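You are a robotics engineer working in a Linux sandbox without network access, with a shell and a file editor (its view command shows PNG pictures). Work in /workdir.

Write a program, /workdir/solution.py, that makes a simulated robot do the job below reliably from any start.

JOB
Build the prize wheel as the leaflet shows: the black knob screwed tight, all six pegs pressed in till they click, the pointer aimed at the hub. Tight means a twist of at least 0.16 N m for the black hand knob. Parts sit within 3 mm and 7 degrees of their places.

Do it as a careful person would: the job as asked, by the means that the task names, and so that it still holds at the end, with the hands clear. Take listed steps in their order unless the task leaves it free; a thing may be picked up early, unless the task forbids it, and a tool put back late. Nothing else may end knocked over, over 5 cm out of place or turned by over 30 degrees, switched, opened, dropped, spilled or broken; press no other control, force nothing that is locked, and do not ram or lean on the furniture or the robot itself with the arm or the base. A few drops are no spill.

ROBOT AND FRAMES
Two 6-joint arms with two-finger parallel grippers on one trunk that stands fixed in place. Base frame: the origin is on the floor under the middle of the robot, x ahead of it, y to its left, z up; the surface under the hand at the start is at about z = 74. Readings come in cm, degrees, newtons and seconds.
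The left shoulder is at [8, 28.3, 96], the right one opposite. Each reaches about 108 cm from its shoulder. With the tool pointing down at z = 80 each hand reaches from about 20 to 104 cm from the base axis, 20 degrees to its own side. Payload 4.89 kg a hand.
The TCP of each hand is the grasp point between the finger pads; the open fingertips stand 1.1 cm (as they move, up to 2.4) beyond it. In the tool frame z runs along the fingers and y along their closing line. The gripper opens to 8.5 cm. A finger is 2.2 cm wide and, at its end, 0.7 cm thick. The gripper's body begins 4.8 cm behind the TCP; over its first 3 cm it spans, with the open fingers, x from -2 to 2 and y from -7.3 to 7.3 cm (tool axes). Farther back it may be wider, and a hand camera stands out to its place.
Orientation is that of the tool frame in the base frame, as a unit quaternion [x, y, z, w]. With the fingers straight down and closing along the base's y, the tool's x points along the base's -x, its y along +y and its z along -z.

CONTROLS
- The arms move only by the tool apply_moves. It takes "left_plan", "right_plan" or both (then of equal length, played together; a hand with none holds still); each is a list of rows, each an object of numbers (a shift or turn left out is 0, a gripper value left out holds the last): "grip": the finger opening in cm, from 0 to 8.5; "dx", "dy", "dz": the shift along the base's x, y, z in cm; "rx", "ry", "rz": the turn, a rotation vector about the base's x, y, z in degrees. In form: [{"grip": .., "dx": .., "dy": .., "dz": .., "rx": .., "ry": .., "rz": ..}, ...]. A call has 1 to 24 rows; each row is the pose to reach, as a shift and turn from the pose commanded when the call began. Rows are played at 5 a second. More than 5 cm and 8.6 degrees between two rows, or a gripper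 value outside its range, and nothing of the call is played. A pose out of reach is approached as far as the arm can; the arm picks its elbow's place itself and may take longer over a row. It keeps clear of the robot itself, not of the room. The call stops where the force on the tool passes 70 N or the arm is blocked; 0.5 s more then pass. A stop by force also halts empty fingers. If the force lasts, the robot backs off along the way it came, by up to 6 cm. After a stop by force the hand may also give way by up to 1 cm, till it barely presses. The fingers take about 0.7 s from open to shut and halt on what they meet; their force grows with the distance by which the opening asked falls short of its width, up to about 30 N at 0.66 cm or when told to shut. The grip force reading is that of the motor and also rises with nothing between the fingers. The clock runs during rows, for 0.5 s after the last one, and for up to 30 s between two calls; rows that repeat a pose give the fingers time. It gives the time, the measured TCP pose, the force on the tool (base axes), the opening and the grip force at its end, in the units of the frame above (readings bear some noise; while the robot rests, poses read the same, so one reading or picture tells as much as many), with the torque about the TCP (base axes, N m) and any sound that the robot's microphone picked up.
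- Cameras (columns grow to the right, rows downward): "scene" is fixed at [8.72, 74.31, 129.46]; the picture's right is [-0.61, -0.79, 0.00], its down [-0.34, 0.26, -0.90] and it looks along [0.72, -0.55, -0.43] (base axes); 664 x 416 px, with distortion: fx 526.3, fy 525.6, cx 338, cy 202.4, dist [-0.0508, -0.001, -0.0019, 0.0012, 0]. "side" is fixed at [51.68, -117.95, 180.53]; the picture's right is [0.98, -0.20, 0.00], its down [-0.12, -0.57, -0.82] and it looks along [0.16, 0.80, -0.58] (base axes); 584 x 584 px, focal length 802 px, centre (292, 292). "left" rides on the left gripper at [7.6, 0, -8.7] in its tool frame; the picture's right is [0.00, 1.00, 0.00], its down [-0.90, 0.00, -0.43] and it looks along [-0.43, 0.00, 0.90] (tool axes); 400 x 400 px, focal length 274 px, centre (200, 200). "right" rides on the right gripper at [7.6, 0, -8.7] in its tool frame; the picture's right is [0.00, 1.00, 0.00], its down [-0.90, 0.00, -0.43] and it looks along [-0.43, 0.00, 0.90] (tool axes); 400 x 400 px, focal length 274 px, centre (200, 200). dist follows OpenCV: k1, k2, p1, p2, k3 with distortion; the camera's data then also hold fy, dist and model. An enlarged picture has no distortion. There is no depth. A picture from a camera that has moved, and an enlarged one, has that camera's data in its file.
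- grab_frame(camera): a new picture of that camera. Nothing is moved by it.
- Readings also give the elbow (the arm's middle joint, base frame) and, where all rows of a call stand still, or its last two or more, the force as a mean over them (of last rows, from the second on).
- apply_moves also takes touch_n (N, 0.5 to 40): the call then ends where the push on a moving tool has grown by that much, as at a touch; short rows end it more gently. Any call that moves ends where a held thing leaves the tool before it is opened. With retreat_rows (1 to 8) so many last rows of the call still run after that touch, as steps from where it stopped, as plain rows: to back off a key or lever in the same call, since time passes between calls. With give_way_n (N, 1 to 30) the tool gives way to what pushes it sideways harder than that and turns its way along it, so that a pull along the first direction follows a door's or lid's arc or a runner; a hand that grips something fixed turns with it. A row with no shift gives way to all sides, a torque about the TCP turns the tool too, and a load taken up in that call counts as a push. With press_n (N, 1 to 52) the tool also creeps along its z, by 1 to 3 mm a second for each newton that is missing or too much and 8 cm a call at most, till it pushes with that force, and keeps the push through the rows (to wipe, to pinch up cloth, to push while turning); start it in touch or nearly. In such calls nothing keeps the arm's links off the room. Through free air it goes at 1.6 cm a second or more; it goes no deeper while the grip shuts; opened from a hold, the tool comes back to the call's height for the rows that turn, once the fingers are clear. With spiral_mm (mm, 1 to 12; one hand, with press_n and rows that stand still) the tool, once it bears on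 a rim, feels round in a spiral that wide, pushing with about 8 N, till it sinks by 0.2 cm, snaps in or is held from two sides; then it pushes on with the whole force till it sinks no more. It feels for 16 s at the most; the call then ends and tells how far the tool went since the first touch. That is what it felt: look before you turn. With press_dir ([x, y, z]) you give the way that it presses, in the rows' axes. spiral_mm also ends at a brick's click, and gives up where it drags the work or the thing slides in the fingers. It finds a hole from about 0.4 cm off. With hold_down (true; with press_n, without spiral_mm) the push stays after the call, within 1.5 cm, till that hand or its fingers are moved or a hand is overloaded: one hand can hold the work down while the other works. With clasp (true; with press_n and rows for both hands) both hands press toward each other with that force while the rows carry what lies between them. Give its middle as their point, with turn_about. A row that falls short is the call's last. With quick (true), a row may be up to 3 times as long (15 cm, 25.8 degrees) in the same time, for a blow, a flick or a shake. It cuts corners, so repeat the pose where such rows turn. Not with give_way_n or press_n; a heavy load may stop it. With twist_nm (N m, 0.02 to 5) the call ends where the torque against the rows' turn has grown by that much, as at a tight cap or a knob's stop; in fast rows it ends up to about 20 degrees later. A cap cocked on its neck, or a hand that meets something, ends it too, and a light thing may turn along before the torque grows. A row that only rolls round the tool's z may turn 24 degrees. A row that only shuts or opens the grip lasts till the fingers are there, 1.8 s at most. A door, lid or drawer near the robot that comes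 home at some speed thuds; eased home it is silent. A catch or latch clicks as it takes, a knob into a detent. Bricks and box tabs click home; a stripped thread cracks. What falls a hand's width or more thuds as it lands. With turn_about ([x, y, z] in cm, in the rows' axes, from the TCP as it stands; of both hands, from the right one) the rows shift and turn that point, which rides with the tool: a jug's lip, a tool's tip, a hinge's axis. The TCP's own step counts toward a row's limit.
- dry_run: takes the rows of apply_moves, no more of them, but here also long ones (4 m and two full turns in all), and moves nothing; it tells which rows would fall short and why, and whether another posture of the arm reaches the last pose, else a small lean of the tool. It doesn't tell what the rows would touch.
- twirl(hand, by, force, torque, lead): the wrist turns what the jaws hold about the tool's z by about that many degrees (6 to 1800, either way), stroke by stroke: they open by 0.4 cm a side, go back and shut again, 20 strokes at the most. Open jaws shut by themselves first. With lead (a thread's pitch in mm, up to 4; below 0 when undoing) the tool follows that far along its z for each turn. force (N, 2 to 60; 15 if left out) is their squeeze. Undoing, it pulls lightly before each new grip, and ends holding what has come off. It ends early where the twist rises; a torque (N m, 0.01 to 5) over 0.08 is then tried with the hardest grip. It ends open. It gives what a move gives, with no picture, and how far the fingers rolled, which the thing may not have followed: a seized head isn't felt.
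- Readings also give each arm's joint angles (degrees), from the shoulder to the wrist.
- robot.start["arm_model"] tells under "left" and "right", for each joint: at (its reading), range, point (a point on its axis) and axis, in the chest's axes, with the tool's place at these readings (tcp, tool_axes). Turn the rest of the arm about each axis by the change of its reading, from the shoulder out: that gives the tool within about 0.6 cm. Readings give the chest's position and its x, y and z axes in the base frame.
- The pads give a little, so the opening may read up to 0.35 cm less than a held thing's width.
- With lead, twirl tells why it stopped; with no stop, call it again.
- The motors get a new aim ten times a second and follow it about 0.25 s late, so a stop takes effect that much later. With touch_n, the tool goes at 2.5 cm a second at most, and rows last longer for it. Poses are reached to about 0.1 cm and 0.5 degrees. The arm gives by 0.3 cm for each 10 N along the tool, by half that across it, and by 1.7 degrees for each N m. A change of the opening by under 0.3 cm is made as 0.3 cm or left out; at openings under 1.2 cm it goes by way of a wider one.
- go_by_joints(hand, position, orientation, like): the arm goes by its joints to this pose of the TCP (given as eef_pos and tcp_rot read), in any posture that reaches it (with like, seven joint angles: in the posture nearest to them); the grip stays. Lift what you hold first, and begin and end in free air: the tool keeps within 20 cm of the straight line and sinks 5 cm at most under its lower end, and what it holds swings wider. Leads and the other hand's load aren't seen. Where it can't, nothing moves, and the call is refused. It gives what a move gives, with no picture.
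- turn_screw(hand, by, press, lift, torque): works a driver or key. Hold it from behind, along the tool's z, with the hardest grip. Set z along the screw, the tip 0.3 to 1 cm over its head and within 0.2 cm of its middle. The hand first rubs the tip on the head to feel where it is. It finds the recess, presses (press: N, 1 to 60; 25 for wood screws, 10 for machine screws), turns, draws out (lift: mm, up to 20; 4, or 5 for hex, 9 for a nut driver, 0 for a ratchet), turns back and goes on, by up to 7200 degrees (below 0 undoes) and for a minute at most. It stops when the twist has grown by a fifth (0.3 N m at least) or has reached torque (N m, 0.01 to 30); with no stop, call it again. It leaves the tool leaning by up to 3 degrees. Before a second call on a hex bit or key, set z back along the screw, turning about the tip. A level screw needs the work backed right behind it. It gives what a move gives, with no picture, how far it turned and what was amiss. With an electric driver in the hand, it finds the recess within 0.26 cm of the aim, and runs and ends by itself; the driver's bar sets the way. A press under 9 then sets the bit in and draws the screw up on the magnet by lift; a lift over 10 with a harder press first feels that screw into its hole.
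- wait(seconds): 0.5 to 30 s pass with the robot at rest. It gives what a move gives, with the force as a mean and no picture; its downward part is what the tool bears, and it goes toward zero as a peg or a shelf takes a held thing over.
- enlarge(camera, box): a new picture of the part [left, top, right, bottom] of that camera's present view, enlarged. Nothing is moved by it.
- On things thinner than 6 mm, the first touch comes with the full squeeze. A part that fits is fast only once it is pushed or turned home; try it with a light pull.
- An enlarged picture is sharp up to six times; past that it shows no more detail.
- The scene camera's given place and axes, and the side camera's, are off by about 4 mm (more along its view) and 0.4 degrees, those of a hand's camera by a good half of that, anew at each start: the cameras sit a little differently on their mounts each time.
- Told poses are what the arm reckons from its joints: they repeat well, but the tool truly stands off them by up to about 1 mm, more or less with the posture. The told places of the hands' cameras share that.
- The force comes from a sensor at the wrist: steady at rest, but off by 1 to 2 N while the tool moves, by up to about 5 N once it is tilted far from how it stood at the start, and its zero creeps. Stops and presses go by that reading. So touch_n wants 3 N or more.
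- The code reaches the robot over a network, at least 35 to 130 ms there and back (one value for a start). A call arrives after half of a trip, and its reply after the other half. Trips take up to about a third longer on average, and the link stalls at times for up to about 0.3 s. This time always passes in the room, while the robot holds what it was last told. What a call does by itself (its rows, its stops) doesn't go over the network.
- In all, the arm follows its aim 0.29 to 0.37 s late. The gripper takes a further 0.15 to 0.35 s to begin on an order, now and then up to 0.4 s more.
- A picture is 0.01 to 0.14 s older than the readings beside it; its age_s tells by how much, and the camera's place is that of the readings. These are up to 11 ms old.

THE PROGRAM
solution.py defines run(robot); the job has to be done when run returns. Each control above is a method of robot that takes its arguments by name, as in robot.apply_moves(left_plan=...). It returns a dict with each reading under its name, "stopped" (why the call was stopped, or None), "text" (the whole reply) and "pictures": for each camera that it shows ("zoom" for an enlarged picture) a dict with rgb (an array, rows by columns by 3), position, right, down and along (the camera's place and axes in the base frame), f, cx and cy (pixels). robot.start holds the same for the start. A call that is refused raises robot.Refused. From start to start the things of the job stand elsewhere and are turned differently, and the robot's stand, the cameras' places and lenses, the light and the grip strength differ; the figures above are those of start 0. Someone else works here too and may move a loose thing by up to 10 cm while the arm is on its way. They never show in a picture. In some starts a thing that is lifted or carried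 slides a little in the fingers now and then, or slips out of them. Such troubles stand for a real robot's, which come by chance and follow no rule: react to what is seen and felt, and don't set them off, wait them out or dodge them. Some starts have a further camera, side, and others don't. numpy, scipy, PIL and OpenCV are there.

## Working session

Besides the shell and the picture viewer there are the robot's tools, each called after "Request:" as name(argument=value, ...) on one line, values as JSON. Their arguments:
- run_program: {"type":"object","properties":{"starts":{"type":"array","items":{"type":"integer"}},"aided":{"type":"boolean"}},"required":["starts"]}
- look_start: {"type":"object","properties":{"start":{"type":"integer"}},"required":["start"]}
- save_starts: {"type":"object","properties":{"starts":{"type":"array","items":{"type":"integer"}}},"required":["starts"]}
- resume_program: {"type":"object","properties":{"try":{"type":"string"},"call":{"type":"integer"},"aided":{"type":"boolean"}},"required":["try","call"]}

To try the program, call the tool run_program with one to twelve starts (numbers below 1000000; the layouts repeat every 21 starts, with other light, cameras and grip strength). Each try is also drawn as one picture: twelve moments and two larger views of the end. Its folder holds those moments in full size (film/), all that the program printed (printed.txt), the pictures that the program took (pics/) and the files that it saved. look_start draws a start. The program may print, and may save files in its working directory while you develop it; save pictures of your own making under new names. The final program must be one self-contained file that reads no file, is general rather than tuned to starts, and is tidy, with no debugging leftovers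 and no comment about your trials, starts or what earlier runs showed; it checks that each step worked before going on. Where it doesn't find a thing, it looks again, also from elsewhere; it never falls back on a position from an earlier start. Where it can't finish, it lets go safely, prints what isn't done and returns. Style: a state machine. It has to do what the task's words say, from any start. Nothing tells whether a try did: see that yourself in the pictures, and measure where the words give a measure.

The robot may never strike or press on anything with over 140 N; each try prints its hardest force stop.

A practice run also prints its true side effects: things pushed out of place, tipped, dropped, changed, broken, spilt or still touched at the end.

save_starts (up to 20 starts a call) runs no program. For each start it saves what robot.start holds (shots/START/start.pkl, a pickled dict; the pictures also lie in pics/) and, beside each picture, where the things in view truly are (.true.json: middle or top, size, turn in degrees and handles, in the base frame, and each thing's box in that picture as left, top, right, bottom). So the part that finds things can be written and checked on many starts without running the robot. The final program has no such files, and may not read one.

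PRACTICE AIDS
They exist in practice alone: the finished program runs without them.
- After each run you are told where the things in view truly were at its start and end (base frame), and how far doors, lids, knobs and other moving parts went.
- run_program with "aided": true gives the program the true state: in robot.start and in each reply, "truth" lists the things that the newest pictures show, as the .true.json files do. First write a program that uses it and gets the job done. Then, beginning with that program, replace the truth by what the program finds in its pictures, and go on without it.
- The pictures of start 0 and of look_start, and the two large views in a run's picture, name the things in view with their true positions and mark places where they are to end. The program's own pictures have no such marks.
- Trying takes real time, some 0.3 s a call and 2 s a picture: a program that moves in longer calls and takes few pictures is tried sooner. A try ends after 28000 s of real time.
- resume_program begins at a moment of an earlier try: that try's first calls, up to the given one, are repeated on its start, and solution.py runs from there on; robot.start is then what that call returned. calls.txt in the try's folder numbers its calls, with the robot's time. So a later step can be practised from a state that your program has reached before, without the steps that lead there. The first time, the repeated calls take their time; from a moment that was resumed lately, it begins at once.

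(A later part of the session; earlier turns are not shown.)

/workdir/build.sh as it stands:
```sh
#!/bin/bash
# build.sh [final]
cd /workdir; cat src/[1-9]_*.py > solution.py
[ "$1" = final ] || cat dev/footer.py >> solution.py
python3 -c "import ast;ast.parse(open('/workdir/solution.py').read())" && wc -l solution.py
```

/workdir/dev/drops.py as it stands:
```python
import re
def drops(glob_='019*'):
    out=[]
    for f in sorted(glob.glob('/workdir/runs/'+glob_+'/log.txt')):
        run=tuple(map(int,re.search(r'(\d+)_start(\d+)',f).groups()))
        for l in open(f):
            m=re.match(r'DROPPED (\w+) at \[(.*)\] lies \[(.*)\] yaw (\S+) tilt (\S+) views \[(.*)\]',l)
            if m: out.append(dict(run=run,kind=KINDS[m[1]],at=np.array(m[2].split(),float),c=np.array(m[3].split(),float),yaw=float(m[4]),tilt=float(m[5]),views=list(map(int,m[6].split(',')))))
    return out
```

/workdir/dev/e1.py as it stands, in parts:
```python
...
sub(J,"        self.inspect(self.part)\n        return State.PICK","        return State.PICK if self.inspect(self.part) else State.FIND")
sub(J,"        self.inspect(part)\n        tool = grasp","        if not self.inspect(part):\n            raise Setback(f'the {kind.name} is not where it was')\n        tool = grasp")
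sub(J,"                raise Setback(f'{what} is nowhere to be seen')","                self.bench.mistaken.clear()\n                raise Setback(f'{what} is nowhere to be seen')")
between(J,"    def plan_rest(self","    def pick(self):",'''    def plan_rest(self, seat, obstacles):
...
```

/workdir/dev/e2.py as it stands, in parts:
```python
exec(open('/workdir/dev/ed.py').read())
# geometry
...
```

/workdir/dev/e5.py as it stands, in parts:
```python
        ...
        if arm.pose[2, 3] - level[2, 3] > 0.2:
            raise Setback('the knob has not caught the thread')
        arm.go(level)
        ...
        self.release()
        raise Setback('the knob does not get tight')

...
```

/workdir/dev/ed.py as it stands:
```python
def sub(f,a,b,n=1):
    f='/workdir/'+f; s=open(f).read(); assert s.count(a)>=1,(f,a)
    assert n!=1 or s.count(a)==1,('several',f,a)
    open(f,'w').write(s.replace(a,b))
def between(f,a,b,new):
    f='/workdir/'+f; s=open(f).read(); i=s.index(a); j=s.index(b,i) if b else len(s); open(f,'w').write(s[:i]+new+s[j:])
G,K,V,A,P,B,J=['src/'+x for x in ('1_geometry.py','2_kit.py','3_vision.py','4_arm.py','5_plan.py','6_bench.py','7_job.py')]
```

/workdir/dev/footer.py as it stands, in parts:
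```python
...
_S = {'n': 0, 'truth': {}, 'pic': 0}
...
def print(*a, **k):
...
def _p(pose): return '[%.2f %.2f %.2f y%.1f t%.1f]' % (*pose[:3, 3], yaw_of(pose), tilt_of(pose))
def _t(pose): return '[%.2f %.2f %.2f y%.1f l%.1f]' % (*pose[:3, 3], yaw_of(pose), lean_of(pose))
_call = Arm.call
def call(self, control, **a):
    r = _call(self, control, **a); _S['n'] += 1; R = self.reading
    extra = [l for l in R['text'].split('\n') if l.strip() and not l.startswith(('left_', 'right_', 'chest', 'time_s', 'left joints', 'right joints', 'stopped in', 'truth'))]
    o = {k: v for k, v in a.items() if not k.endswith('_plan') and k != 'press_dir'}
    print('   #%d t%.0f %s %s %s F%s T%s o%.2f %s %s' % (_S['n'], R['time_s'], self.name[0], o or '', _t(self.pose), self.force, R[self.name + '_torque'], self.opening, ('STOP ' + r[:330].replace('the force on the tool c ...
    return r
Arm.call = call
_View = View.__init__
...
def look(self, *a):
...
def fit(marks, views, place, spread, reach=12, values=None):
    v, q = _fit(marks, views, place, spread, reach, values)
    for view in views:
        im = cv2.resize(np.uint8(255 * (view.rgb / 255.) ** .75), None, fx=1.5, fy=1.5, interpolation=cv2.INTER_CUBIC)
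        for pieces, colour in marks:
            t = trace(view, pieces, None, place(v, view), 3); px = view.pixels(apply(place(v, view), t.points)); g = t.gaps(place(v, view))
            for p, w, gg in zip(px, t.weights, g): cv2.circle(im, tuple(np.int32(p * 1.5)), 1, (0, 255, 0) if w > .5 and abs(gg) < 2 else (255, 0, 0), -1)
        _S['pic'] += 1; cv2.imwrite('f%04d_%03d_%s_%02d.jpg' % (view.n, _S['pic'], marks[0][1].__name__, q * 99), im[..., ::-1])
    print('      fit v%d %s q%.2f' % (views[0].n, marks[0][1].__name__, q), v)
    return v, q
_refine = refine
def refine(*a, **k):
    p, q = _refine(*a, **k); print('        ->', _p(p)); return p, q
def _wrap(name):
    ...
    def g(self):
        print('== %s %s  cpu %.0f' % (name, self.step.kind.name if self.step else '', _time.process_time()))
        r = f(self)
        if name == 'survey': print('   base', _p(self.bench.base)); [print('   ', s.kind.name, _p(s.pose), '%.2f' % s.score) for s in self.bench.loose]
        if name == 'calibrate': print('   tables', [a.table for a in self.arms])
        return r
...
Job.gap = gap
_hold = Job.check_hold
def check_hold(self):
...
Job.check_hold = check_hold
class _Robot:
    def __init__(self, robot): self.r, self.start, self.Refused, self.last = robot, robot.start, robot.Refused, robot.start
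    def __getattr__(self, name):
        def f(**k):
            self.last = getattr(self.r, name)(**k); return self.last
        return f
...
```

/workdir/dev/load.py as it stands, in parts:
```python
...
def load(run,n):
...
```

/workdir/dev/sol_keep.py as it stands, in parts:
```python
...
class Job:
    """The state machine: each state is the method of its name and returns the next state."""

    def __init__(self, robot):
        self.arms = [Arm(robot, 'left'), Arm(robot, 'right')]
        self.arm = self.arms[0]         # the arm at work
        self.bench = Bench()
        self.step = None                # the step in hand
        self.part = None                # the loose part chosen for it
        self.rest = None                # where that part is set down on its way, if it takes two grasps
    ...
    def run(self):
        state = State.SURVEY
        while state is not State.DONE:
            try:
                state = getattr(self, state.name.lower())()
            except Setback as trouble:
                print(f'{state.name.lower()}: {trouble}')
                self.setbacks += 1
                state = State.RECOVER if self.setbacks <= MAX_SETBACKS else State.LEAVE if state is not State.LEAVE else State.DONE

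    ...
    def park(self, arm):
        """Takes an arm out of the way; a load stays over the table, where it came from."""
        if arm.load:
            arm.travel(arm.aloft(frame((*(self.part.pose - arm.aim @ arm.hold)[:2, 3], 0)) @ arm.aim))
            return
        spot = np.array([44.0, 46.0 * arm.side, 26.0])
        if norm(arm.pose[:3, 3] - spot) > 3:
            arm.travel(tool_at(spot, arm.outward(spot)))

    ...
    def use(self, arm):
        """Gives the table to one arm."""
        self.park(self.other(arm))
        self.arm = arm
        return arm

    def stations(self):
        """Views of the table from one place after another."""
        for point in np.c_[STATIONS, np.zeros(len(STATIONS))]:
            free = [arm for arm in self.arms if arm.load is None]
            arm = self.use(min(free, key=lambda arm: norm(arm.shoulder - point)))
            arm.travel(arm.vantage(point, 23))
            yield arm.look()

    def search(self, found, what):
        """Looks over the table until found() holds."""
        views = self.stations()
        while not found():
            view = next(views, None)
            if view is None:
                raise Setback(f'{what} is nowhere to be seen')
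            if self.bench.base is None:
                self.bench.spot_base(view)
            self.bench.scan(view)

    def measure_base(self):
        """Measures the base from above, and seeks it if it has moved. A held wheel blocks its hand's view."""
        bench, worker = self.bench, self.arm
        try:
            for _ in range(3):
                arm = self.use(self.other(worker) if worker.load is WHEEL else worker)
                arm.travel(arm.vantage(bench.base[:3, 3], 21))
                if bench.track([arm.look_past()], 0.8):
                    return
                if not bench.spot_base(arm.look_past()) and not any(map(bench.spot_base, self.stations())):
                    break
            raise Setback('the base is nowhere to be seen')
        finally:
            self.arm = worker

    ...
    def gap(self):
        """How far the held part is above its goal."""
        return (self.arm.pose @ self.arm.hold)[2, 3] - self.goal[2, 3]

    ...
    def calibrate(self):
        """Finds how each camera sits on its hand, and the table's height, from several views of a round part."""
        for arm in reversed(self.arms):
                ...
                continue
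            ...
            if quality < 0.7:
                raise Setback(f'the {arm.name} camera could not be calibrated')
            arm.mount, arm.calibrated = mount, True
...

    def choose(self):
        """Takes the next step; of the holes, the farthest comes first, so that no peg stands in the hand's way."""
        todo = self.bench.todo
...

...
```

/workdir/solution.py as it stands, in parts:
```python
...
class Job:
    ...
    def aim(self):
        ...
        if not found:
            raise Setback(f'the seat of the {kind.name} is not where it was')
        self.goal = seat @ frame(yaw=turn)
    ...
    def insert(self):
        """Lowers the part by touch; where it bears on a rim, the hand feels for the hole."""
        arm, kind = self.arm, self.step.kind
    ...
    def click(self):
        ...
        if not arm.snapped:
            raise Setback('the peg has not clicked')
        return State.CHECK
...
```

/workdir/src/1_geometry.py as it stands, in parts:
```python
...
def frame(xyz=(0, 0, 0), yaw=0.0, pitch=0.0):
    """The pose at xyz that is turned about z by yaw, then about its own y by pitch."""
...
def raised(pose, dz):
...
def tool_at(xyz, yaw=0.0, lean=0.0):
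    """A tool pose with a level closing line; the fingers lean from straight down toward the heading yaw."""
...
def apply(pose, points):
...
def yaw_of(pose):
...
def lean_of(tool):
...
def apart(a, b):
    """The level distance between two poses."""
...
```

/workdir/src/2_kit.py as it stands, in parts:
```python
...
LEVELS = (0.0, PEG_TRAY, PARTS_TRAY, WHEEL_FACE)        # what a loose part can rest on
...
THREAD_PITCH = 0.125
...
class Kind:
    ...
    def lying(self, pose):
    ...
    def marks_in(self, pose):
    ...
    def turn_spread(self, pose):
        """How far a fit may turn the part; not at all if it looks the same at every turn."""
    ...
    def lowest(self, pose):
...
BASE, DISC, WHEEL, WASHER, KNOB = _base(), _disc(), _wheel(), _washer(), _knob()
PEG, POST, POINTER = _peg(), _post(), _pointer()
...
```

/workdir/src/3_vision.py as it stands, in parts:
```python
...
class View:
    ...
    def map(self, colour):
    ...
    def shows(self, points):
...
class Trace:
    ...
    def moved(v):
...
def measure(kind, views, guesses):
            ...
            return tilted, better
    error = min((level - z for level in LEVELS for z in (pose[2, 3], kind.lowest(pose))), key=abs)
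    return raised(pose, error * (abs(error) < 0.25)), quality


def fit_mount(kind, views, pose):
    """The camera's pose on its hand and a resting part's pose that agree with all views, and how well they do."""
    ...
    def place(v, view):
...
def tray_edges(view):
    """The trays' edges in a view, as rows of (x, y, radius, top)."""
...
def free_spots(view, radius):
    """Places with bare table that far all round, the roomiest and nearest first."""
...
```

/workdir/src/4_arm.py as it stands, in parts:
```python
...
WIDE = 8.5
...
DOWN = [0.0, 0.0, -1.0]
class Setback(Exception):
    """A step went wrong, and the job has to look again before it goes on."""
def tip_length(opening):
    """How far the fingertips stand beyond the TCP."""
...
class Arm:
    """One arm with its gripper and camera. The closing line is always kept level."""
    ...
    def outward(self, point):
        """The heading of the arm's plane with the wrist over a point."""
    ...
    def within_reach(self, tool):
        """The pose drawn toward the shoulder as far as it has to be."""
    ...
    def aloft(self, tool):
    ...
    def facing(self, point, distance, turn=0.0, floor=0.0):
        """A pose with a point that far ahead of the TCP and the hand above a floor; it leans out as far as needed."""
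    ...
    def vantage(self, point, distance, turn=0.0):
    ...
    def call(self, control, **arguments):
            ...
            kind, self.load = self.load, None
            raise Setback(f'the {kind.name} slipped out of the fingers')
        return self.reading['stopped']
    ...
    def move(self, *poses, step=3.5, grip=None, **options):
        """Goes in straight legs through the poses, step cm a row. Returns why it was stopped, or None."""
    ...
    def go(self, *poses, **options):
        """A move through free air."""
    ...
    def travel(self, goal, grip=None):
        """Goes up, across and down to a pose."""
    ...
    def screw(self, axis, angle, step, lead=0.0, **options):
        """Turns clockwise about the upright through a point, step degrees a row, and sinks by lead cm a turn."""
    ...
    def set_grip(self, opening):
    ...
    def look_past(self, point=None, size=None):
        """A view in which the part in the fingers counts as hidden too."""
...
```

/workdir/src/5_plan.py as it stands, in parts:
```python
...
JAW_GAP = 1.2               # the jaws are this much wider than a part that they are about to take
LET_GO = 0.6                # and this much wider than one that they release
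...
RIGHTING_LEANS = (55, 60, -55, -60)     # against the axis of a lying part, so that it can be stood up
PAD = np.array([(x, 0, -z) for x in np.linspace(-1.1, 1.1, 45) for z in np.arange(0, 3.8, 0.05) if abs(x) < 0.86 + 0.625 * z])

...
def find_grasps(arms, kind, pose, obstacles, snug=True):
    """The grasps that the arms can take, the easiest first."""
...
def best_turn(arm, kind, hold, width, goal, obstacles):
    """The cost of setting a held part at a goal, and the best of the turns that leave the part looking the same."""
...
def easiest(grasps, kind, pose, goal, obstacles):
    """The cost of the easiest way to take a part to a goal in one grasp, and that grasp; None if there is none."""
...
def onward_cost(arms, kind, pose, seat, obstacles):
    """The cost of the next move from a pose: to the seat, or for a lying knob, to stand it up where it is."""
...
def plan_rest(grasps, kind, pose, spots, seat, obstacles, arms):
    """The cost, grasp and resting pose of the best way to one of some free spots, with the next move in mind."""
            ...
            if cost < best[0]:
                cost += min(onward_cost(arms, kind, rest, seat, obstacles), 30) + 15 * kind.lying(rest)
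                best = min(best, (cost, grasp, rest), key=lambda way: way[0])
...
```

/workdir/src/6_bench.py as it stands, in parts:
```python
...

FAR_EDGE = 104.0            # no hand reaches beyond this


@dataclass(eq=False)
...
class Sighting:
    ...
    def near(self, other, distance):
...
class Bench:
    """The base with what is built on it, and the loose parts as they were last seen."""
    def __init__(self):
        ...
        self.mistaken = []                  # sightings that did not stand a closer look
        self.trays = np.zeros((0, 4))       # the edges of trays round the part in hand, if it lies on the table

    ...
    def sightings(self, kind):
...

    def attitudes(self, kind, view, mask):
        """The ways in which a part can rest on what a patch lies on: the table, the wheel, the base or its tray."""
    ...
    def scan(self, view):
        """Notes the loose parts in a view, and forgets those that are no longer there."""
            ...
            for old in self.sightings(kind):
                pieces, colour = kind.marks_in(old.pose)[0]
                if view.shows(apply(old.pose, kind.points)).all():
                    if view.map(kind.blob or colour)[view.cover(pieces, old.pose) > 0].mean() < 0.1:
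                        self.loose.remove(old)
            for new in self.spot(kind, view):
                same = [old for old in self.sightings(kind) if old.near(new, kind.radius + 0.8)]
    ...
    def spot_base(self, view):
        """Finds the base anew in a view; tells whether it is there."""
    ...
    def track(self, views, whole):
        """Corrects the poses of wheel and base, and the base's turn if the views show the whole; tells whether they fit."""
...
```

```bash
cd /workdir && cat > src/7_job.py <<'E'
# ---------------------------------------------------------------------------- the job

STATIONS = ((75, 36), (76, -18), (78, 8), (88, 45), (88, 15), (88, -15), (62, -15), (62, 15), (62, 45), (75, 62), (75, -42))
RELAY_STATIONS = ((64, 5), (64, -20), (64, 30), (82, 5))
CALIBRATION_VIEWS = ((0, 0, (0, 0, 16)), (65, 0, (3, 4, 9)), (30, 25, (-1, -3, 12)),
                     (-30, -15, (5, 4, 12)), (-65, 0, (3, -4, 9)), (0, 0, (0, 0, 6)))     # turn, lean, where in the tool frame
VIEW_TURNS = (0, 70, -70, 130)          # after each setback a part is looked at from another side
KNOB_TIGHT, KNOB_AIM = 0.19, 0.25       # N m; both have a margin over the 0.16 asked for
MAX_ROLL, MAX_STROKES = 145, 14
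MAX_SETBACKS = 12                       # in one step


class State(enum.Enum):
    SURVEY = enum.auto()
    CALIBRATE = enum.auto()
    CHOOSE = enum.auto()
    FIND = enum.auto()
    PLAN = enum.auto()
    PICK = enum.auto()
    SET_DOWN = enum.auto()
    AIM = enum.auto()
    INSERT = enum.auto()
    THREAD = enum.auto()
    TIGHTEN = enum.auto()
    CLICK = enum.auto()
    PRESS = enum.auto()
    CHECK = enum.auto()
    RECOVER = enum.auto()
    LEAVE = enum.auto()
    DONE = enum.auto()


class Job:
    """The state machine: each state is the method of its name and returns the next state."""

    def __init__(self, robot):
        self.robot = robot
        self.arms = [Arm(robot, 'left'), Arm(robot, 'right')]
        self.arm = self.arms[0]         # the arm at work
        self.bench = Bench()
        self.step = None                # the step in hand
        self.part = None                # the loose part chosen for it
        self.grasp = None               # how that part is taken
        self.rest = None                # where it is set down on its way, if it takes two grasps
        self.goal = None                # where the held part is to go
        self.lost_at = None             # where the hand was when it last came up empty
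        self.setbacks = 0

    def run(self):
        state = State.SURVEY
        while state is not State.DONE:
            try:
                state = getattr(self, state.name.lower())()
            except (Setback, self.robot.Refused) as trouble:
                print(f'{state.name.lower()}: {trouble}')
                self.setbacks += 1
                state = State.RECOVER
            if self.setbacks > MAX_SETBACKS and state is State.RECOVER:
                state = State.LEAVE if self.setbacks <= MAX_SETBACKS + 3 else State.DONE
        left = ', '.join(step.kind.name for step in self.bench.todo)
        print(f'not done: {left}' if left else 'the prize wheel is built')

    # ------------------------------------------------------------------------ the hands

    def other(self, arm):
        return self.arms[arm is self.arms[0]]

    def park(self, arm):
        """Takes an arm out of the way; a load stays over the table, where it came from."""
        spot = np.array([44.0, 46.0 * arm.side, 26.0])
        if arm.load:
            arm.travel(arm.aloft(self.part.pose @ inv(arm.hold)))
        elif norm(arm.pose[:3, 3] - spot) > 3:
            arm.travel(tool_at(spot, arm.outward(spot)))

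    def use(self, arm):
        """Gives the table to one arm."""
        self.park(self.other(arm))
        self.arm = arm
        return arm

    def gap(self):
        """How far the held part is above its goal."""
        return (self.arm.pose @ self.arm.hold)[2, 3] - self.goal[2, 3]

    def release(self):
        """Lets go and backs off; the part counts as loose until its step is checked."""
        arm = self.arm
        self.part = Sighting(arm.load, arm.pose @ arm.hold, 1.0)
        self.bench.note(self.part)
        arm.load = None
        arm.set_grip(arm.width + LET_GO)
        arm.go(arm.within_reach(raised(arm.aim, self.part.kind.top + 0.3)), step=1.0)

    def put(self, rest):
        """Sets the held part down by touch."""
        arm = self.use(self.arm)
        turn = best_turn(arm, arm.load, arm.hold, arm.width, rest, self.bench.obstacles())[1]
        tool = rest @ frame(yaw=turn) @ inv(arm.hold)
        arm.travel(arm.within_reach(raised(tool, 1.5 - arm.load.bottom)))
        arm.move(raised(tool, -0.05), step=0.4, touch_n=5)
        self.release()

    def grasps(self, part, snug=True):
        """The ways to take a loose part; what it rests on is not in the way."""
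        obstacles = self.bench.obstacles(but=part)
        return find_grasps(self.arms, part.kind, part.pose, obstacles[obstacles[:, 3] > part.kind.lowest(part.pose) + 0.2], snug)

    def direct_way(self, part):
        """The cost and the grasp that take a part to its seat in one go. The knob can only be turned from straight above."""
        grasps = [] if part.kind is KNOB and KNOB.lying(part.pose) else self.grasps(part)
        return easiest(grasps, part.kind, part.pose, self.bench.seat(self.step), self.bench.obstacles(but=part))

    # ------------------------------------------------------------------------ the cameras

    def stations(self, places=STATIONS):
        """Views of the table from one place after another."""
        for point in np.c_[places, np.zeros(len(places))]:
            free = [arm for arm in self.arms if arm.load is None]
            arm = self.use(min(free, key=lambda arm: norm(arm.shoulder - point)))
            arm.travel(arm.vantage(point, 23), grip=WIDE)
            yield arm.look()

    def search(self, found, what):
        """Looks over the table until found() holds."""
        views = self.stations()
        while not found():
            view = next(views, None)
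            if view is None:
                self.bench.mistaken.clear()
                raise Setback(f'{what} is nowhere to be seen')
            if self.bench.base is None:
                self.bench.spot_base(view)
            self.bench.scan(view)

    def measure_base(self):
        """Measures the base from above, and seeks it if it has moved. Returns the view. A held wheel blocks its hand's view."""
        bench, worker = self.bench, self.arm
        try:
            for _ in range(4):
                arm = self.use(self.other(worker) if worker.load is WHEEL else worker)
                middle = apply(bench.base, (2.5, 0, 0))
                arm.travel(arm.vantage(middle, 22), grip=None if arm.load else WIDE)
                view = arm.look_past()
                if not bench.track([view], whole=True):
                    if not bench.spot_base(arm.look_past()) and not any(map(bench.spot_base, self.stations())):
                        break
                elif norm(apply(bench.base, (2.5, 0, 0)) - middle) < 1.5:
                    return view
            raise Setback('the base is nowhere to be seen')
        finally:
            self.arm = worker

    def examine(self, part):
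        """Measures a loose part from two sides. Tells whether it is there, and forgets it if not."""
        arm, kind, bench = self.arm, part.kind, self.bench
        above = arm.vantage(part.middle, 12 + kind.radius / 2, VIEW_TURNS[self.setbacks % len(VIEW_TURNS)])
        views = []
        for aside in (-3.5, 3.5):
            arm.travel(arm.within_reach(above @ frame((0, aside, 0))), grip=WIDE)
            views.append(arm.look(part.middle, 2 * kind.radius + 6))
        seen = sorted((new for new in bench.spot(kind, views[0]) if new.near(part, 3)), key=lambda new: norm(new.middle - part.middle))
        pose, quality = measure(kind, views, [new.pose for new in seen if new.near(seen[0], 1.2)]) if seen else (part.pose, 0)
        there = quality > 0.65 and kind.lowest(pose) > -0.3
        bench.forget(part)
        if not there:
            bench.mistaken.append(part)
        if not there or kind.lowest(pose) < 0.3 or kind.lying(pose):
            view = arm.look()
            bench.scan(view)
            bench.trays = tray_edges(view)
        if there:
            part.pose, part.score = pose, 1.0
            bench.note(part)
        return there

    def glance(self, part, slack):
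        """Makes sure from near that a loose part is still in its place, and corrects that place."""
        kind = part.kind
        view = self.arm.look(part.middle, 2 * kind.radius + 4)
        pose, quality = refine(kind.marks_in(part.pose), [view], part.pose, slack, turn=kind.turn_spread(part.pose))
        if quality < 0.6 or apart(pose, part.pose) > 2 * slack:
            self.bench.forget(part)
            raise Setback(f'the {kind.name} is not where it was')
        part.pose = pose

    # ------------------------------------------------------------------------ states

    def survey(self):
        bench = self.bench
        self.search(lambda: bench.base is not None and all(bench.sightings(step.kind) for step in bench.todo), 'a part')
        return State.CALIBRATE

    def calibrate(self):
        """Finds how each camera sits on its hand, and the table's height, from several views of a round part."""
        for arm in reversed(self.arms):
            if arm.calibrated:
                continue
            rounds = [part for part in self.bench.loose if not part.kind.period and not part.kind.lying(part.pose)]
            part = min(rounds, key=lambda p: max(norm(p.pose[:2, 3] - arm.shoulder[:2]), 75) - 20 * p.score - p.kind.radius)
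            self.use(arm).travel(arm.vantage(part.middle, 16), grip=WIDE)
            self.glance(part, 1.0)
            middle, views = part.middle, []
            for turn, lean, spot in CALIBRATION_VIEWS:
                arm.go(arm.within_reach(tool_at(middle, arm.outward(middle) + turn, lean) @ frame(-np.array(spot))))
                views.append(arm.look(middle, 2 * part.kind.radius + 3.5))
            mount, pose, quality = fit_mount(part.kind, views, part.pose)
            if quality < 0.7:
                raise Setback(f'the {arm.name} camera could not be calibrated')
            arm.mount, arm.calibrated = mount, True
            arm.table += pose[2, 3] - part.pose[2, 3]
            arm.aim = raised(arm.aim, part.pose[2, 3] - pose[2, 3])
        self.measure_base()
        return State.CHOOSE

    def choose(self):
        """Takes the next step; of the holes, the farthest comes first, so that no peg stands in the hand's way."""
        todo = self.bench.todo
        if not todo:
            return State.LEAVE
        alike = [step for step in todo if step.kind is todo[0].kind]
        self.step = max(alike, key=lambda step: norm(self.bench.seat(step)[:2, 3] - self.arms[0].shoulder[:2]))
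        return State.FIND

    def find(self):
        """Chooses a part and measures it: a dropped one first, then the surest and handiest."""
        kind, bench = self.step.kind, self.bench
        bench.trays = NO_OBSTACLES
        self.search(lambda: bench.sightings(kind), f'the {kind.name}')
        ways = {part: self.direct_way(part) for part in bench.sightings(kind)}

        def rank(part):
            dropped = self.lost_at is not None and apart(part.pose, self.lost_at) < 20 and abs(part.pose[2, 3] - kind.tray) > 0.1
            return min(ways[part][0], 12) - 25 * part.score - 20 * dropped
        self.part = min(ways, key=rank)
        grasp = ways[self.part][1]
        self.use(grasp.arm if grasp else min(self.arms, key=lambda arm: norm(arm.shoulder - self.part.middle)))
        return State.PLAN if self.examine(self.part) else State.FIND

    def plan(self):
        """Chooses hand and grasp. A part that can't go to its seat in one grasp goes to a free place first."""
        part, bench = self.part, self.bench
        self.grasp, self.rest = self.direct_way(part)[1], None
        if self.grasp:
            return State.PICK
        grasps = self.grasps(part) or self.grasps(part, snug=False)
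        best = math.inf, None, None
        for view in self.stations(RELAY_STATIONS if grasps else RELAY_STATIONS[:0]):
            spots = free_spots(view, part.kind.width / 2 + 2.6)[:6]
            way = plan_rest(grasps, part.kind, part.pose, spots, bench.seat(self.step), bench.obstacles(but=part), self.arms)
            best = min(best, way, key=lambda way: way[0])
            if best[0] < DEAD_END:
                break
        _, self.grasp, self.rest = best
        if self.grasp is None:
            bench.forget(part)
            raise Setback(f'no hand can take the {part.kind.name} where it is')
        return State.PICK

    def pick(self):
        grasp, part, kind = self.grasp, self.part, self.part.kind
        arm, hold = self.use(grasp.arm), inv(grasp.tool) @ part.pose
        above = apply(part.pose, kind.points)[:, 2].max() - arm.lowest(grasp.tool) + 0.5
        hover = arm.vantage(part.middle, 10) if kind.lying(part.pose) else arm.within_reach(raised(grasp.tool, above + 1.5))
        arm.travel(hover, grip=grasp.width + JAW_GAP)
        self.glance(part, 0.4)
        tool = part.pose @ inv(hold)
        if kind.lying(part.pose):
            arm.travel(raised(tool, above + 1.5))
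        arm.go(raised(tool, above), step=1.0)
        arm.go(tool, step=0.5, touch_n=8)
        arm.set_grip(0)
        self.bench.forget(part)
        if abs(arm.opening - grasp.width) > (0.4 if grasp.snug else grasp.width / 2):
            arm.set_grip(grasp.width + JAW_GAP)
            raise Setback(f'the fingers did not get hold of the {kind.name}')
        arm.load, arm.width, arm.hold = kind, arm.opening, inv(arm.pose) @ part.pose
        arm.hold[1, 3] = hold[1, 3]
        if kind is KNOB and apart(part.pose, self.bench.base) < 0.5:
            self.goal = part.pose
            return State.THREAD
        arm.go(raised(arm.aim, 0.8 - kind.bottom), step=0.4)
        return State.AIM if self.rest is None else State.SET_DOWN

    def set_down(self):
        self.put(self.rest)
        self.setbacks += 1
        return State.FIND if self.setbacks <= MAX_SETBACKS else State.LEAVE

    def aim(self):
        """Carries the part near its seat, backed off along the fingers so that the camera sees past it, and measures the seat."""
        arm, step, bench = self.use(self.arm), self.step, self.bench
        kind, seat = step.kind, bench.seat(step)
        cost, turn = best_turn(arm, kind, arm.hold, arm.width, seat, bench.obstacles())
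        if cost == math.inf:
            self.rest = self.part.pose
            return State.SET_DOWN
        tool = seat @ frame(yaw=turn) @ inv(arm.hold)
        back = (step.hover + self.setbacks % 3) / tool[2, 2] ** 2
        views = []
        for aside in (5, -5) if kind is WHEEL else (0,):
            (arm.go if views else arm.travel)(arm.within_reach(tool @ frame((0, aside, -back))))
            views.append(arm.look_past(seat[:3, 3], 5) if step.marks else arm.look_past())
        if step.marks:
            seat, quality = refine(step.marks, views, seat, 0.4, turn=0)
            found = quality > 0.5
        else:
            found, seat = bench.track(views, whole=False), bench.seat(step)
        if not found:
            raise Setback(f'the seat of the {kind.name} is not where it was')
        self.goal = seat @ frame(yaw=turn)
        return State.INSERT

    def insert(self):
        """Lowers the part by touch; where it bears on a rim, the hand feels for the hole."""
        arm, kind = self.arm, self.step.kind
        tool = self.goal @ inv(arm.hold)
        arm.snapped = False
        arm.go(arm.within_reach(raised(tool, self.step.hover)), raised(tool, kind.stroke + 1.0), step=1.5)
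        arm.move(raised(tool, -0.05), step=0.25, touch_n=5)
        if kind is KNOB:
            return State.THREAD
        entered = kind.stroke - 0.3
        for force in (6, 10, 10, 14, 14):
            if arm.snapped or self.gap() < (entered if kind is PEG else 0.07):
                break
            if force > 6 and self.gap() > entered:
                arm.press(force, spiral_mm=4)
            else:
                arm.press(force, rows=8)
            if self.gap() > 0.3 and kind is not PEG:
                arm.move(raised(arm.aim, -self.gap() - 0.05), step=0.25, touch_n=5)
        if self.gap() > entered - 0.1 * (kind is not PEG) and not arm.snapped:
            raise Setback(f'the {kind.name} does not go in')
        if kind is PEG:
            return State.CLICK
        self.release()
        return State.CHECK

    def thread(self):
        """Turns the knob under a light push, then tries it with a light pull."""
        arm = self.arm
        arm.press(3)
        arm.screw(self.goal[:3, 3], arm.roll + MAX_ROLL, 6, press_n=3, press_dir=DOWN, twist_nm=0.1)
        level = arm.pose
        arm.go(raised(level, 0.3), step=0.1)
        if arm.pose[2, 3] - level[2, 3] > 0.2:
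            raise Setback('the knob has not caught the thread')
        arm.go(level)
        return State.TIGHTEN

    def tighten(self):
        """Runs the knob down in strokes, and ends in small steps till the wrist feels it tight."""
        arm, axis, twist = self.arm, self.goal[:3, 3], 0.0
        for _ in range(MAX_STROKES):
            arm.set_grip(KNOB.width + JAW_GAP)
            zero = arm.twist
            arm.screw(axis, -60 * ((MAX_ROLL + 15 - arm.roll) // 60), 8)
            arm.set_grip(0)
            if arm.screw(axis, arm.roll + MAX_ROLL, 3.5, THREAD_PITCH, twist_nm=0.1):
                for _ in range(8):
                    if twist < KNOB_AIM:
                        arm.screw(axis, 3, 1)
                        twist = max(twist, arm.twist - zero)
            if twist > KNOB_TIGHT:
                break
        self.release()
        if twist <= KNOB_TIGHT:
            raise Setback('the knob does not get tight')
        return State.CHECK

    def click(self):
        """Presses the peg in the fingers till it snaps in, or till it slides in them."""
        arm = self.arm
        for force in (12, 17, 22, 27):
            if not arm.snapped and self.gap() > -0.2:
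                arm.press(force, rows=8)
        self.release()
        return State.CHECK if arm.snapped else State.PRESS

    def press(self):
        """Presses a peg that stands in its hole from above, with the shut fingertips."""
        arm = self.arm
        tool = arm.facing(apply(self.goal, (0, 0, PEG.top)), tip_length(0))
        arm.travel(raised(tool, 1.5), grip=0)
        for force in (15, 25, 35, None):
            arm.move(raised(tool, -0.1), step=0.25, touch_n=5)
            if arm.snapped or force is None:
                break
            arm.press(force, rows=8)
            arm.go(raised(tool, 1.5), step=0.5)
        home = arm.snapped or arm.pose[2, 3] - tool[2, 3] < 0.12
        arm.go(arm.aloft(arm.aim), step=1.0)
        if not home:
            raise Setback('the peg has not clicked')
        return State.CHECK

    def check(self):
        """Looks whether the part is on its seat, and where base and wheel stand now."""
        step, bench = self.step, self.bench
        bench.forget(self.part)
        bench.enter(step, done=True)
        view = self.measure_base()
        if step.kind is not WHEEL and not present(step.kind, view, bench.seat(step)):
            bench.enter(step, done=False)
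            raise Setback(f'the {step.kind.name} is not on its seat')
        self.setbacks, self.lost_at = 0, None
        return State.CHOOSE

    def recover(self):
        """Backs off and looks again at what may have changed. A part that keeps failing is put back and taken anew."""
        arm, bench = self.arm, self.bench
        if not all(a.calibrated for a in self.arms):
            bench.base, bench.loose = None, []
            return State.SURVEY
        if arm.move(arm.aloft(arm.aim), step=0.5, touch_n=7) and arm.load:
            self.release()
        if arm.load:
            self.measure_base()
            if self.setbacks % 3 == 0 and self.rest is None:
                self.rest = self.part.pose
            return State.AIM if self.rest is None else State.SET_DOWN
        self.lost_at = frame((*arm.aim[:2, 3], 0))
        arm.travel(arm.vantage(self.lost_at[:3, 3], 23), grip=WIDE)
        below = arm.look()
        for view in (self.measure_base(), below):
            bench.scan(view)
        return State.CHOOSE

    def leave(self):
        """Puts back what is still held and takes both hands clear."""
        if self.arm.load:
            self.put(self.part.pose)
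        for arm in self.arms:
            self.park(arm)
        return State.DONE


def run(robot):
    Job(robot).run()
E
cat > /tmp/e.py <<'E'
exec(open('/workdir/dev/ed.py').read())
sub(V,'''    error = min((level - z for level in LEVELS for z in (pose[2, 3], kind.lowest(pose))), key=abs)
    return raised(pose, error * (abs(error) < 0.25)), quality
''','''    error = min((level - z for level in LEVELS for z in (kind.lowest(pose), pose[2, 3])[:2 - kind.lying(pose)]), key=abs)
    if abs(error) < (0.5 if kind.lying(pose) else 0.25):
        pose = refine(kind.marks_in(pose), views, raised(pose, error), 0.2, turn=kind.turn_spread(pose))[0]
    return pose, quality


def present(kind, view, pose):
    """Whether a view shows any of a part's colour in its place."""
    pieces, colour = kind.marks_in(pose)[0]
    cover = view.cover(pieces, pose)
    return (view.map(kind.blob or colour) * cover).sum() >= 0.1 * cover.sum()
''')
sub(B,'''                pieces, colour = kind.marks_in(old.pose)[0]
                if view.shows(apply(old.pose, kind.points)).all():
                    if view.map(kind.blob or colour)[view.cover(pieces, old.pose) > 0].mean() < 0.1:
                        self.loose.remove(old)
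''','''                if view.shows(apply(old.pose, kind.points)).all() and not present(kind, view, old.pose):
                    self.forget(old)
''')
sub(B,"self.trays = np.zeros((0, 4))       # the edges of trays round the part in hand, if it lies on the table","self.trays = NO_OBSTACLES           # the edges of trays round the chosen part, if it lies on the table")
sub(B,"FAR_EDGE = 104.0            # no hand reaches beyond this\n","FAR_EDGE = 104.0            # no hand reaches beyond this\nNO_OBSTACLES = np.zeros((0, 4))\n")
sub(B,'''    def attitudes(self''','''    def forget(self, part):
        self.loose = [old for old in self.loose if old is not part]

    def note(self, part):
        """Enters a sure sighting in place of the others of that part."""
        self.loose = [old for old in self.loose if old.kind is not part.kind or old.kind is PEG and not old.near(part, 1.2)] + [part]

    def enter(self, step, done):
        """Counts a step as done, or as still to do."""
        if step.kind is WHEEL:
            self.wheel = self.seat(step)
        if done:
            self.built.append(self.todo.pop(self.todo.index(step)))
        else:
            self.todo.insert(0, self.built.pop())

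    def attitudes(self''')
sub(P,"min(onward_cost(arms, kind, rest, seat, obstacles), 30)","min(onward_cost(arms, kind, rest, seat, obstacles), DEAD_END)")
sub(P,"PAD = np.array","DEAD_END = 40               # the cost of a resting place from which no single grasp leads on\nPAD = np.array")
sub(J,"self.stations(RELAY_STATIONS if grasps else RELAY_STATIONS[:0]):","self.stations(RELAY_STATIONS) if grasps else ():")
between('dev/footer.py','_hold = Job.check_hold','class _Robot','''_aim = Job.aim
def aim(self):
    arm = self.arm; kind = arm.load
    try:
        return _aim(self)
    finally:
        tr = arm.robot.last.get('truth')
        if tr and arm.load:
            tr = tr['things'] if isinstance(tr, dict) else tr
            mid = apply(arm.pose @ arm.hold, (-.36 if kind is POINTER else 0, 0, (kind.top + kind.bottom) / 2)) + (0, 0, 74)
            t = min((t for t in tr if 'centre' in t), key=lambda t: norm(np.array(t['centre']) - mid) + 50 * (kind.name not in t['name']))
            d = arm.pose[:3, :3].T @ (np.array(t['centre']) - mid)
            print('      HOLD v%d %s true offset' % (_S['n'], kind.name), d, 'yaw', t.get('yaw'), 'tilt', t.get('tilt'), 'SLID' if norm(d) > .2 else '')
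Job.aim = aim
_measure = measure
def measure(kind, views, guesses):
    _S['quiet'] = True
    p, q = _measure(kind, views, guesses); _S['quiet'] = False
    print('      measure v%d %s %d guesses -> %s q%.2f' % (views[0].n, kind.name, len(guesses), _p(p), q)); return p, q
''')
sub('dev/footer.py',"    for view in views:\n        im =","    if _S.get('quiet'): return v, q\n    for view in views:\n        im =")
sub('dev/footer.py',"p, q = _refine(*a, **k); print('        ->', _p(p)); return p, q","p, q = _refine(*a, **k); _S.get('quiet') or print('        ->', _p(p)); return p, q")
sub('dev/footer.py',"        if name == 'calibrate'","        if name == 'find': print('   chose', _p(self.part.pose), '%.2f' % self.part.score, 'of', ['%.0f,%.0f,%.1f:%.2f' % (*s.pose[:3, 3], s.score) for s in self.bench.sightings(self.step.kind)])\n        if name == 'plan': print('   grasp', self.grasp.arm.name, _t(self.grasp.tool), '%.1f' % self.grasp.cost, self.grasp.snug, self.rest is not None and _p(self.rest))\n        if name == 'calibrate'")
sub('dev/footer.py',"    r = _call(self, control, **a); _S['n'] += 1; R = self.reading\n","    try: return _call(self, control, **a)\n    finally: _logcall(self, a)\ndef _logcall(self, a):\n    _S['n'] += 1; R = self.reading; r = R['stopped']\n")
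sub('dev/footer.py',"extra or ''))\n    return r\n","extra or ''))\n")
E
python3 /tmp/e.py && ./build.sh && python3 dev/t14.py | cut -c1-14,60- | awk '{print}' | grep -E 'knob|post' ; cat > dev/t9.py <<'E'
import pickle, json, time, sys
exec(open('/workdir/dev/load.py').read())
N={'base':BASE,'disc':DISC,'rainbow':WHEEL,'washer':WASHER,'knob':KNOB,'peg':PEG,'post':POST,'red pointer':POINTER}
def things(i):
    T={}
    for c in ['scene','left','right','side']:
        for f in glob.glob(f'/workdir/shots/{i}/pics/000_{c}.true.json'):
            for t in json.load(open(f))['things']: T[(t['name'],tuple(t['centre']))]=t
    out=[]
    for t in T.values():
        for n,k in N.items():
            if n in t['name']:
                out.append((k,frame((*t['centre'][:2],k.tray),t['yaw'])@frame((-1.88 if k is BASE else .36 if k is POINTER else 0,0,0))))
    return out
class R: pass
def job_for(i):
    r=R(); r.start=pickle.load(open(f'/workdir/shots/{i}/start.pkl','rb')); J=Job(r); b=J.bench
    T=things(i); b.base=[p for k,p in T if k is BASE][0]; b.loose=[Sighting(k,p,1.) for k,p in T if k is not BASE]
    return J
if __name__=='__main__':
  for i in range(20):
    J=job_for(i); b=J.bench; o=[]; t0=time.time()
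    while J.choose() is State.FIND:
        k=J.step.kind; W={p:J.direct_way(p) for p in b.sightings(k)}; p=min(W,key=lambda p:W[p][0]); c,g=W[p]
        if g:
            hold=inv(g.tool)@p.pose; turn=best_turn(g.arm,k,hold,g.width,b.seat(J.step),b.obstacles(but=p))[1]; y2=yaw_of(b.seat(J.step)@frame(yaw=turn)@inv(hold))
        o.append('%s:%s'%(k.name[:3],'%s%d(%.0f)'%(g.arm.name[0],round(lean_of(g.tool)),c) if g else '--%d'%len(J.grasps(p))))
        b.forget(p); b.enter(J.step,True)
    print(i,'%.0fs'%(time.time()-t0),' '.join(o))
E
python3 dev/t9.py
```

```text
1669 solution.py
 1 knob    far 0.04 -0.08  0.  ] tilt 0.0 (0) low 3.80 0.8s
 8 post    far 0.02 -0.16 -0.  ] tilt 90.0 (90) low -0.00 0.5s
11 knob    far 0.07 -0.07 -0.08] tilt 90.0 (90) low 0.00 0.9s
18 post    far.    0.05] tilt 0.0 (0) low 2.05 0.4s
21 knob    far.04  0.06] tilt 89.3 (90) low 3.83 0.8s
28 post    far.01  0.  ] tilt 0.0 (0) low 0.00 0.5s
0 4s dis:l0(0) whe:l0(1) was:--72 kno:l0(0) peg:l0(1) peg:l0(0) peg:l0(0) peg:l0(0) peg:l0(0) peg:l0(0) pos:r10(3) poi:--5
1 3s dis:l0(0) whe:l0(0) was:--40 kno:l0(0) peg:l0(0) peg:l0(0) peg:l0(0) peg:l0(0) peg:l0(0) peg:l3(1) pos:r0(1) poi:r0(3)
2 4s dis:l0(0) whe:l0(0) was:--105 kno:l0(0) peg:l6(2) peg:l3(1) peg:l0(0) peg:l0(0) peg:l0(0) peg:l0(0) pos:r6(2) poi:r0(6)
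3 3s dis:l0(0) whe:l0(1) was:--50 kno:l0(0) peg:l15(3) peg:l6(2) peg:r0(1) peg:l3(1) peg:r0(0) peg:r0(1) pos:r0(1) poi:r0(2)
4 3s dis:l0(0) whe:l0(0) was:r6(3) kno:l0(0) peg:l0(0) peg:l0(0) peg:l0(0) peg:l0(0) peg:l0(0) peg:l0(1) pos:r0(1) poi:r0(3)
5 3s dis:l0(0) whe:l0(0) was:--72 kno:l0(0) peg:l10(3) peg:l6(2) peg:r0(0) peg:l0(0) peg:r0(0) peg:r3(1) pos:r0(1) poi:r0(3)
6 3s dis:l0(0) whe:l0(0) was:r0(1) kno:l0(0) peg:l0(0) peg:r0(0) peg:l0(0) peg:r0(0) peg:l0(0) peg:r0(0) pos:r0(2) poi:r0(2)
7 3s dis:l0(0) whe:l0(0) was:r0(1) kno:r0(0) peg:r0(0) peg:l0(0) peg:r0(0) peg:r0(1) peg:r0(0) peg:r0(0) pos:r0(1) poi:r0(2)
8 3s dis:l0(0) whe:l0(1) was:--69 kno:l0(0) peg:l3(1) peg:l0(0) peg:l0(0) peg:l0(0) peg:l0(0) peg:l3(1) pos:l20(6) poi:--1
9 3s dis:l0(0) whe:l0(1) was:--72 kno:l0(0) peg:l15(3) peg:l10(2) peg:l3(1) peg:l3(1) peg:r0(0) peg:l3(1) pos:r0(1) poi:r0(3)
10 4s dis:l0(0) whe:l0(0) was:r6(3) kno:l0(0) peg:l0(0) peg:l0(0) peg:l0(0) peg:l0(0) peg:r0(0) peg:l0(0) pos:l6(2) poi:--5
11 3s dis:l0(0) whe:l0(0) was:--10 kno:l0(0) peg:l6(2) peg:l3(1) peg:l0(0) peg:l0(0) peg:l0(0) peg:l3(1) pos:l20(6) poi:--1
12 3s dis:l0(0) whe:l0(0) was:--60 kno:l0(0) peg:l0(0) peg:l0(0) peg:l0(0) peg:l0(0) peg:l0(0) peg:l0(0) pos:l6(3) poi:--5
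13 3s dis:l0(0) whe:l0(0) was:--44 kno:l0(0) peg:l0(1) peg:l0(0) peg:l0(0) peg:l3(1) peg:l3(2) peg:l10(3) pos:r20(6) poi:--2
14 3s dis:l0(0) whe:l0(0) was:r3(2) kno:l0(0) peg:r3(1) peg:l3(2) peg:r0(0) peg:l0(0) peg:r0(0) peg:r0(1) pos:l20(5) poi:--6
15 3s dis:l0(0) whe:l0(3) was:r0(1) kno:l0(0) peg:l0(0) peg:l0(0) peg:l0(0) peg:l3(1) peg:r0(0) peg:r0(0) pos:r0(1) poi:r0(3)
16 3s dis:l0(0) whe:l0(1) was:--65 kno:l0(0) peg:l6(2) peg:l3(1) peg:l0(0) peg:l0(0) peg:l0(0) peg:l0(0) pos:l6(3) poi:--5
17 3s dis:l0(0) whe:l0(0) was:--67 kno:l0(0) peg:l15(3) peg:l6(2) peg:l6(2) peg:r3(1) peg:l10(3) peg:r10(2) pos:--14 poi:--4
18 3s dis:l0(0) whe:l0(2) was:--72 kno:l0(0) peg:l0(0) peg:l0(0) peg:l0(0) peg:l0(0) peg:l0(0) peg:l0(0) pos:l10(2) poi:--5
19 3s dis:l0(0) whe:l0(2) was:r6(3) kno:l0(0) peg:l0(1) peg:l0(0) peg:l0(0) peg:l0(0) peg:r0(0) peg:l0(0) pos:r0(1) poi:r0(3)
```

Request:
run_program(starts=[13,17,2], aided=true)

```text
start 13: the program ran to its end; ended at 846 s after 415 calls; force stops 0; side effects: none; picture: runs/020_start13/film.png
truly, at the start (base frame, cm): walnut wheel base middle [87.5, 19.0, 77.6], turned -93.0 degrees; white bearing disc middle [69.1, 22.5, 74.4], turned -53.0 degrees; rainbow wheel middle [87.8, 47.2, 75.4], turned -100.0 degrees; thick brass washer middle [93.5, -16.5, 76.3], turned -90.0 degrees; square pointer post middle [93.5, -6.3, 77.3], turned -90.0 degrees; red pointer middle [93.5, -11.7, 76.6], turned -2.0 degrees; white wheel peg middle [76.2, -8.4, 76.2], turned -90.0 degrees; white wheel peg middle [80.8, -8.4, 76.2], turned -90.0 degrees; white wheel peg middle [76.2, -13.0, 76.2], turned -90.0 degrees; white wheel peg middle [80.8, -13.0, 76.2], turned -90.0 degrees; white wheel peg middle [76.2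, -17.6, 76.2], turned -90.0 degrees; white wheel peg middle [80.8, -17.6, 76.2], turned -90.0 degrees; black hand knob middle [79.8, -1.2, 75.3], turned 136.0 degrees
truly, at the end (base frame, cm): walnut wheel base middle [87.4, 19.0, 77.6], turned -97.0 degrees; white bearing disc middle [87.6, 20.9, 76.4], turned -60.0 degrees; rainbow wheel middle [87.6, 20.9, 78.2], turned -94.0 degrees; thick brass washer middle [87.7, 20.9, 79.8], turned -124.0 degrees; square pointer post middle [86.2, 9.8, 77.2], turned -7.0 degrees; red pointer middle [86.2, 10.1, 79.1], turned -97.0 degrees; white wheel peg middle [87.1, 13.5, 78.4], turned -66.0 degrees; white wheel peg middle [88.2, 28.3, 78.4], turned -66.0 degrees; white wheel peg middle [93.7, 16.7, 78.4], turned -66.0 degrees; white wheel peg middle [81.0, 17.7, 78.4], turned -66.0 degrees; white wheel peg middle [94.3, 24.1, 78.4], turned -65.0 degrees; white wheel peg middle [81.5, 25.1, 78.4], turned -64.0 degrees; black hand knob middle [87.6, 20.9, 81.5], turned 151.0 degrees; gold ball finial middle [73.5, 62.0, 75.1], turned -90.0 degrees
#415 the prize wheel is built

start 17: the program ran to its end; ended at 1513 s after 765 calls; force stops 0; side effects: none; picture: runs/020_start17/film.png
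truly, at the start (base frame, cm): walnut wheel base middle [90.2, 10.2, 77.6], turned -73.0 degrees; white bearing disc middle [71.2, 22.1, 74.4], turned -177.0 degrees; rainbow wheel middle [88.5, 38.4, 75.4], turned -23.0 degrees; thick brass washer middle [93.5, -21.5, 76.3], turned -90.0 degrees; square pointer post middle [93.5, -11.3, 77.3], turned -90.0 degrees; red pointer middle [93.1, -16.5, 76.6], turned 0.0 degrees; white wheel peg middle [76.2, -13.4, 76.2], turned -90.0 degrees; white wheel peg middle [80.8, -13.4, 76.2], turned -90.0 degrees; white wheel peg middle [76.2, -18.0, 76.2], turned -90.0 degrees; white wheel peg middle [80.8, -18.0, 76.2], turned -90.0 degrees; white wheel peg middle [76.2, -22.6, 76.2], turned -90.0 degrees; white wheel peg middle [80.8, -22.6, 76.2], turned -90.0 degrees; black hand knob middle [69.2, -6.0, 75.3], turned 26.0 degrees; gold ball finial middle [73.5, 57.0, 75.1], turned -90.0 degrees
truly, at the end (base frame, cm): walnut wheel base middle [90.1, 10.2, 77.6], turned -76.0 degrees; white bearing disc middle [89.7, 12.0, 76.4], turned 166.0 degrees; rainbow wheel middle [89.7, 12.0, 78.2], turned -75.0 degrees; thick brass washer middle [89.7, 12.0, 79.8], turned -120.0 degrees; square pointer post middle [75.5, 0.0, 76.6], turned -90.0 degrees; red pointer middle [93.1, -16.5, 76.6], turned 0.0 degrees; white wheel peg middle [91.6, 4.9, 78.4], turned -91.0 degrees; white wheel peg middle [94.9, 17.3, 78.4], turned -60.0 degrees; white wheel peg middle [96.8, 10.1, 78.4], turned -75.0 degrees; white wheel peg middle [87.8, 19.2, 78.4], turned -60.0 degrees; white wheel peg middle [84.4, 6.8, 78.4], turned -60.0 degrees; white wheel peg middle [82.5, 13.9, 78.4], turned -60.0 degrees; black hand knob middle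 [89.6, 12.0, 81.5], turned 53.0 degrees; gold ball finial middle [73.5, 57.0, 75.1], turned -90.0 degrees; gold ball finial middle [73.5, 62.5, 75.1], turned -90.0 degrees; candy chalkboard middle [73.5, 71.3, 78.4], turned -90.0 degrees
#401 find: the post is nowhere to be seen
#434 find: the post is nowhere to be seen
#467 find: the post is nowhere to be seen
#500 find: the post is nowhere to be seen
#533 find: the post is nowhere to be seen
#566 find: the post is nowhere to be seen
#599 find: the post is nowhere to be seen
#632 find: the post is nowhere to be seen
#665 find: the post is nowhere to be seen
#698 find: the post is nowhere to be seen
#731 find: the post is nowhere to be seen
#764 find: the post is nowhere to be seen
#765 not done: post, pointer

start 2: the program ran to its end; ended at 799 s after 402 calls; force stops 0; side effects: none; picture: runs/020_start2/film.png
truly, at the start (base frame, cm): walnut wheel base middle [86.5, 15.8, 77.6], turned -176.0 degrees; white bearing disc middle [73.4, 36.7, 74.4], turned 16.0 degrees; rainbow wheel middle [88.1, 45.7, 75.4], turned 171.0 degrees; thick brass washer middle [88.5, -11.5, 76.3], turned -90.0 degrees; square pointer post middle [88.5, -1.3, 77.3], turned -90.0 degrees; red pointer middle [88.5, -5.6, 76.6], turned -4.0 degrees; white wheel peg middle [71.2, -3.4, 76.2], turned -90.0 degrees; white wheel peg middle [75.8, -3.4, 76.2], turned -90.0 degrees; white wheel peg middle [71.2, -8.0, 76.2], turned -90.0 degrees; white wheel peg middle [75.8, -8.0, 76.2], turned -90.0 degrees; white wheel peg middle [71.2, -12.6, 76.2], turned -90.0 degrees; white wheel peg middle [75.8, -12.6, 76.2], turned -90.0 degrees; black hand knob middle [68.3, 15.3, 75.3], turned -150.0 degrees
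truly, at the end (base frame, cm): walnut wheel base middle [86.4, 16.0, 77.6], turned 179.0 degrees; white bearing disc middle [88.3, 15.9, 76.4], turned 0.0 degrees; rainbow wheel middle [88.3, 15.9, 78.2], turned -180.0 degrees; thick brass washer middle [88.3, 15.9, 79.8], turned -120.0 degrees; square pointer post middle [77.1, 16.2, 77.2], turned -92.0 degrees; red pointer middle [77.5, 16.2, 79.1], turned 178.0 degrees; white wheel peg middle [95.7, 15.9, 78.4], turned -75.0 degrees; white wheel peg middle [84.7, 9.5, 78.4], turned -46.0 degrees; white wheel peg middle [84.6, 22.3, 78.4], turned -74.0 degrees; white wheel peg middle [80.9, 15.9, 78.4], turned -76.0 degrees; white wheel peg middle [92.1, 9.5, 78.4], turned -60.0 degrees; white wheel peg middle [92.0, 22.3, 78.4], turned -45.0 degrees; black hand knob middle [88.3, 15.9, 81.5], turned -117.0 degrees
#402 the prize wheel is built
```

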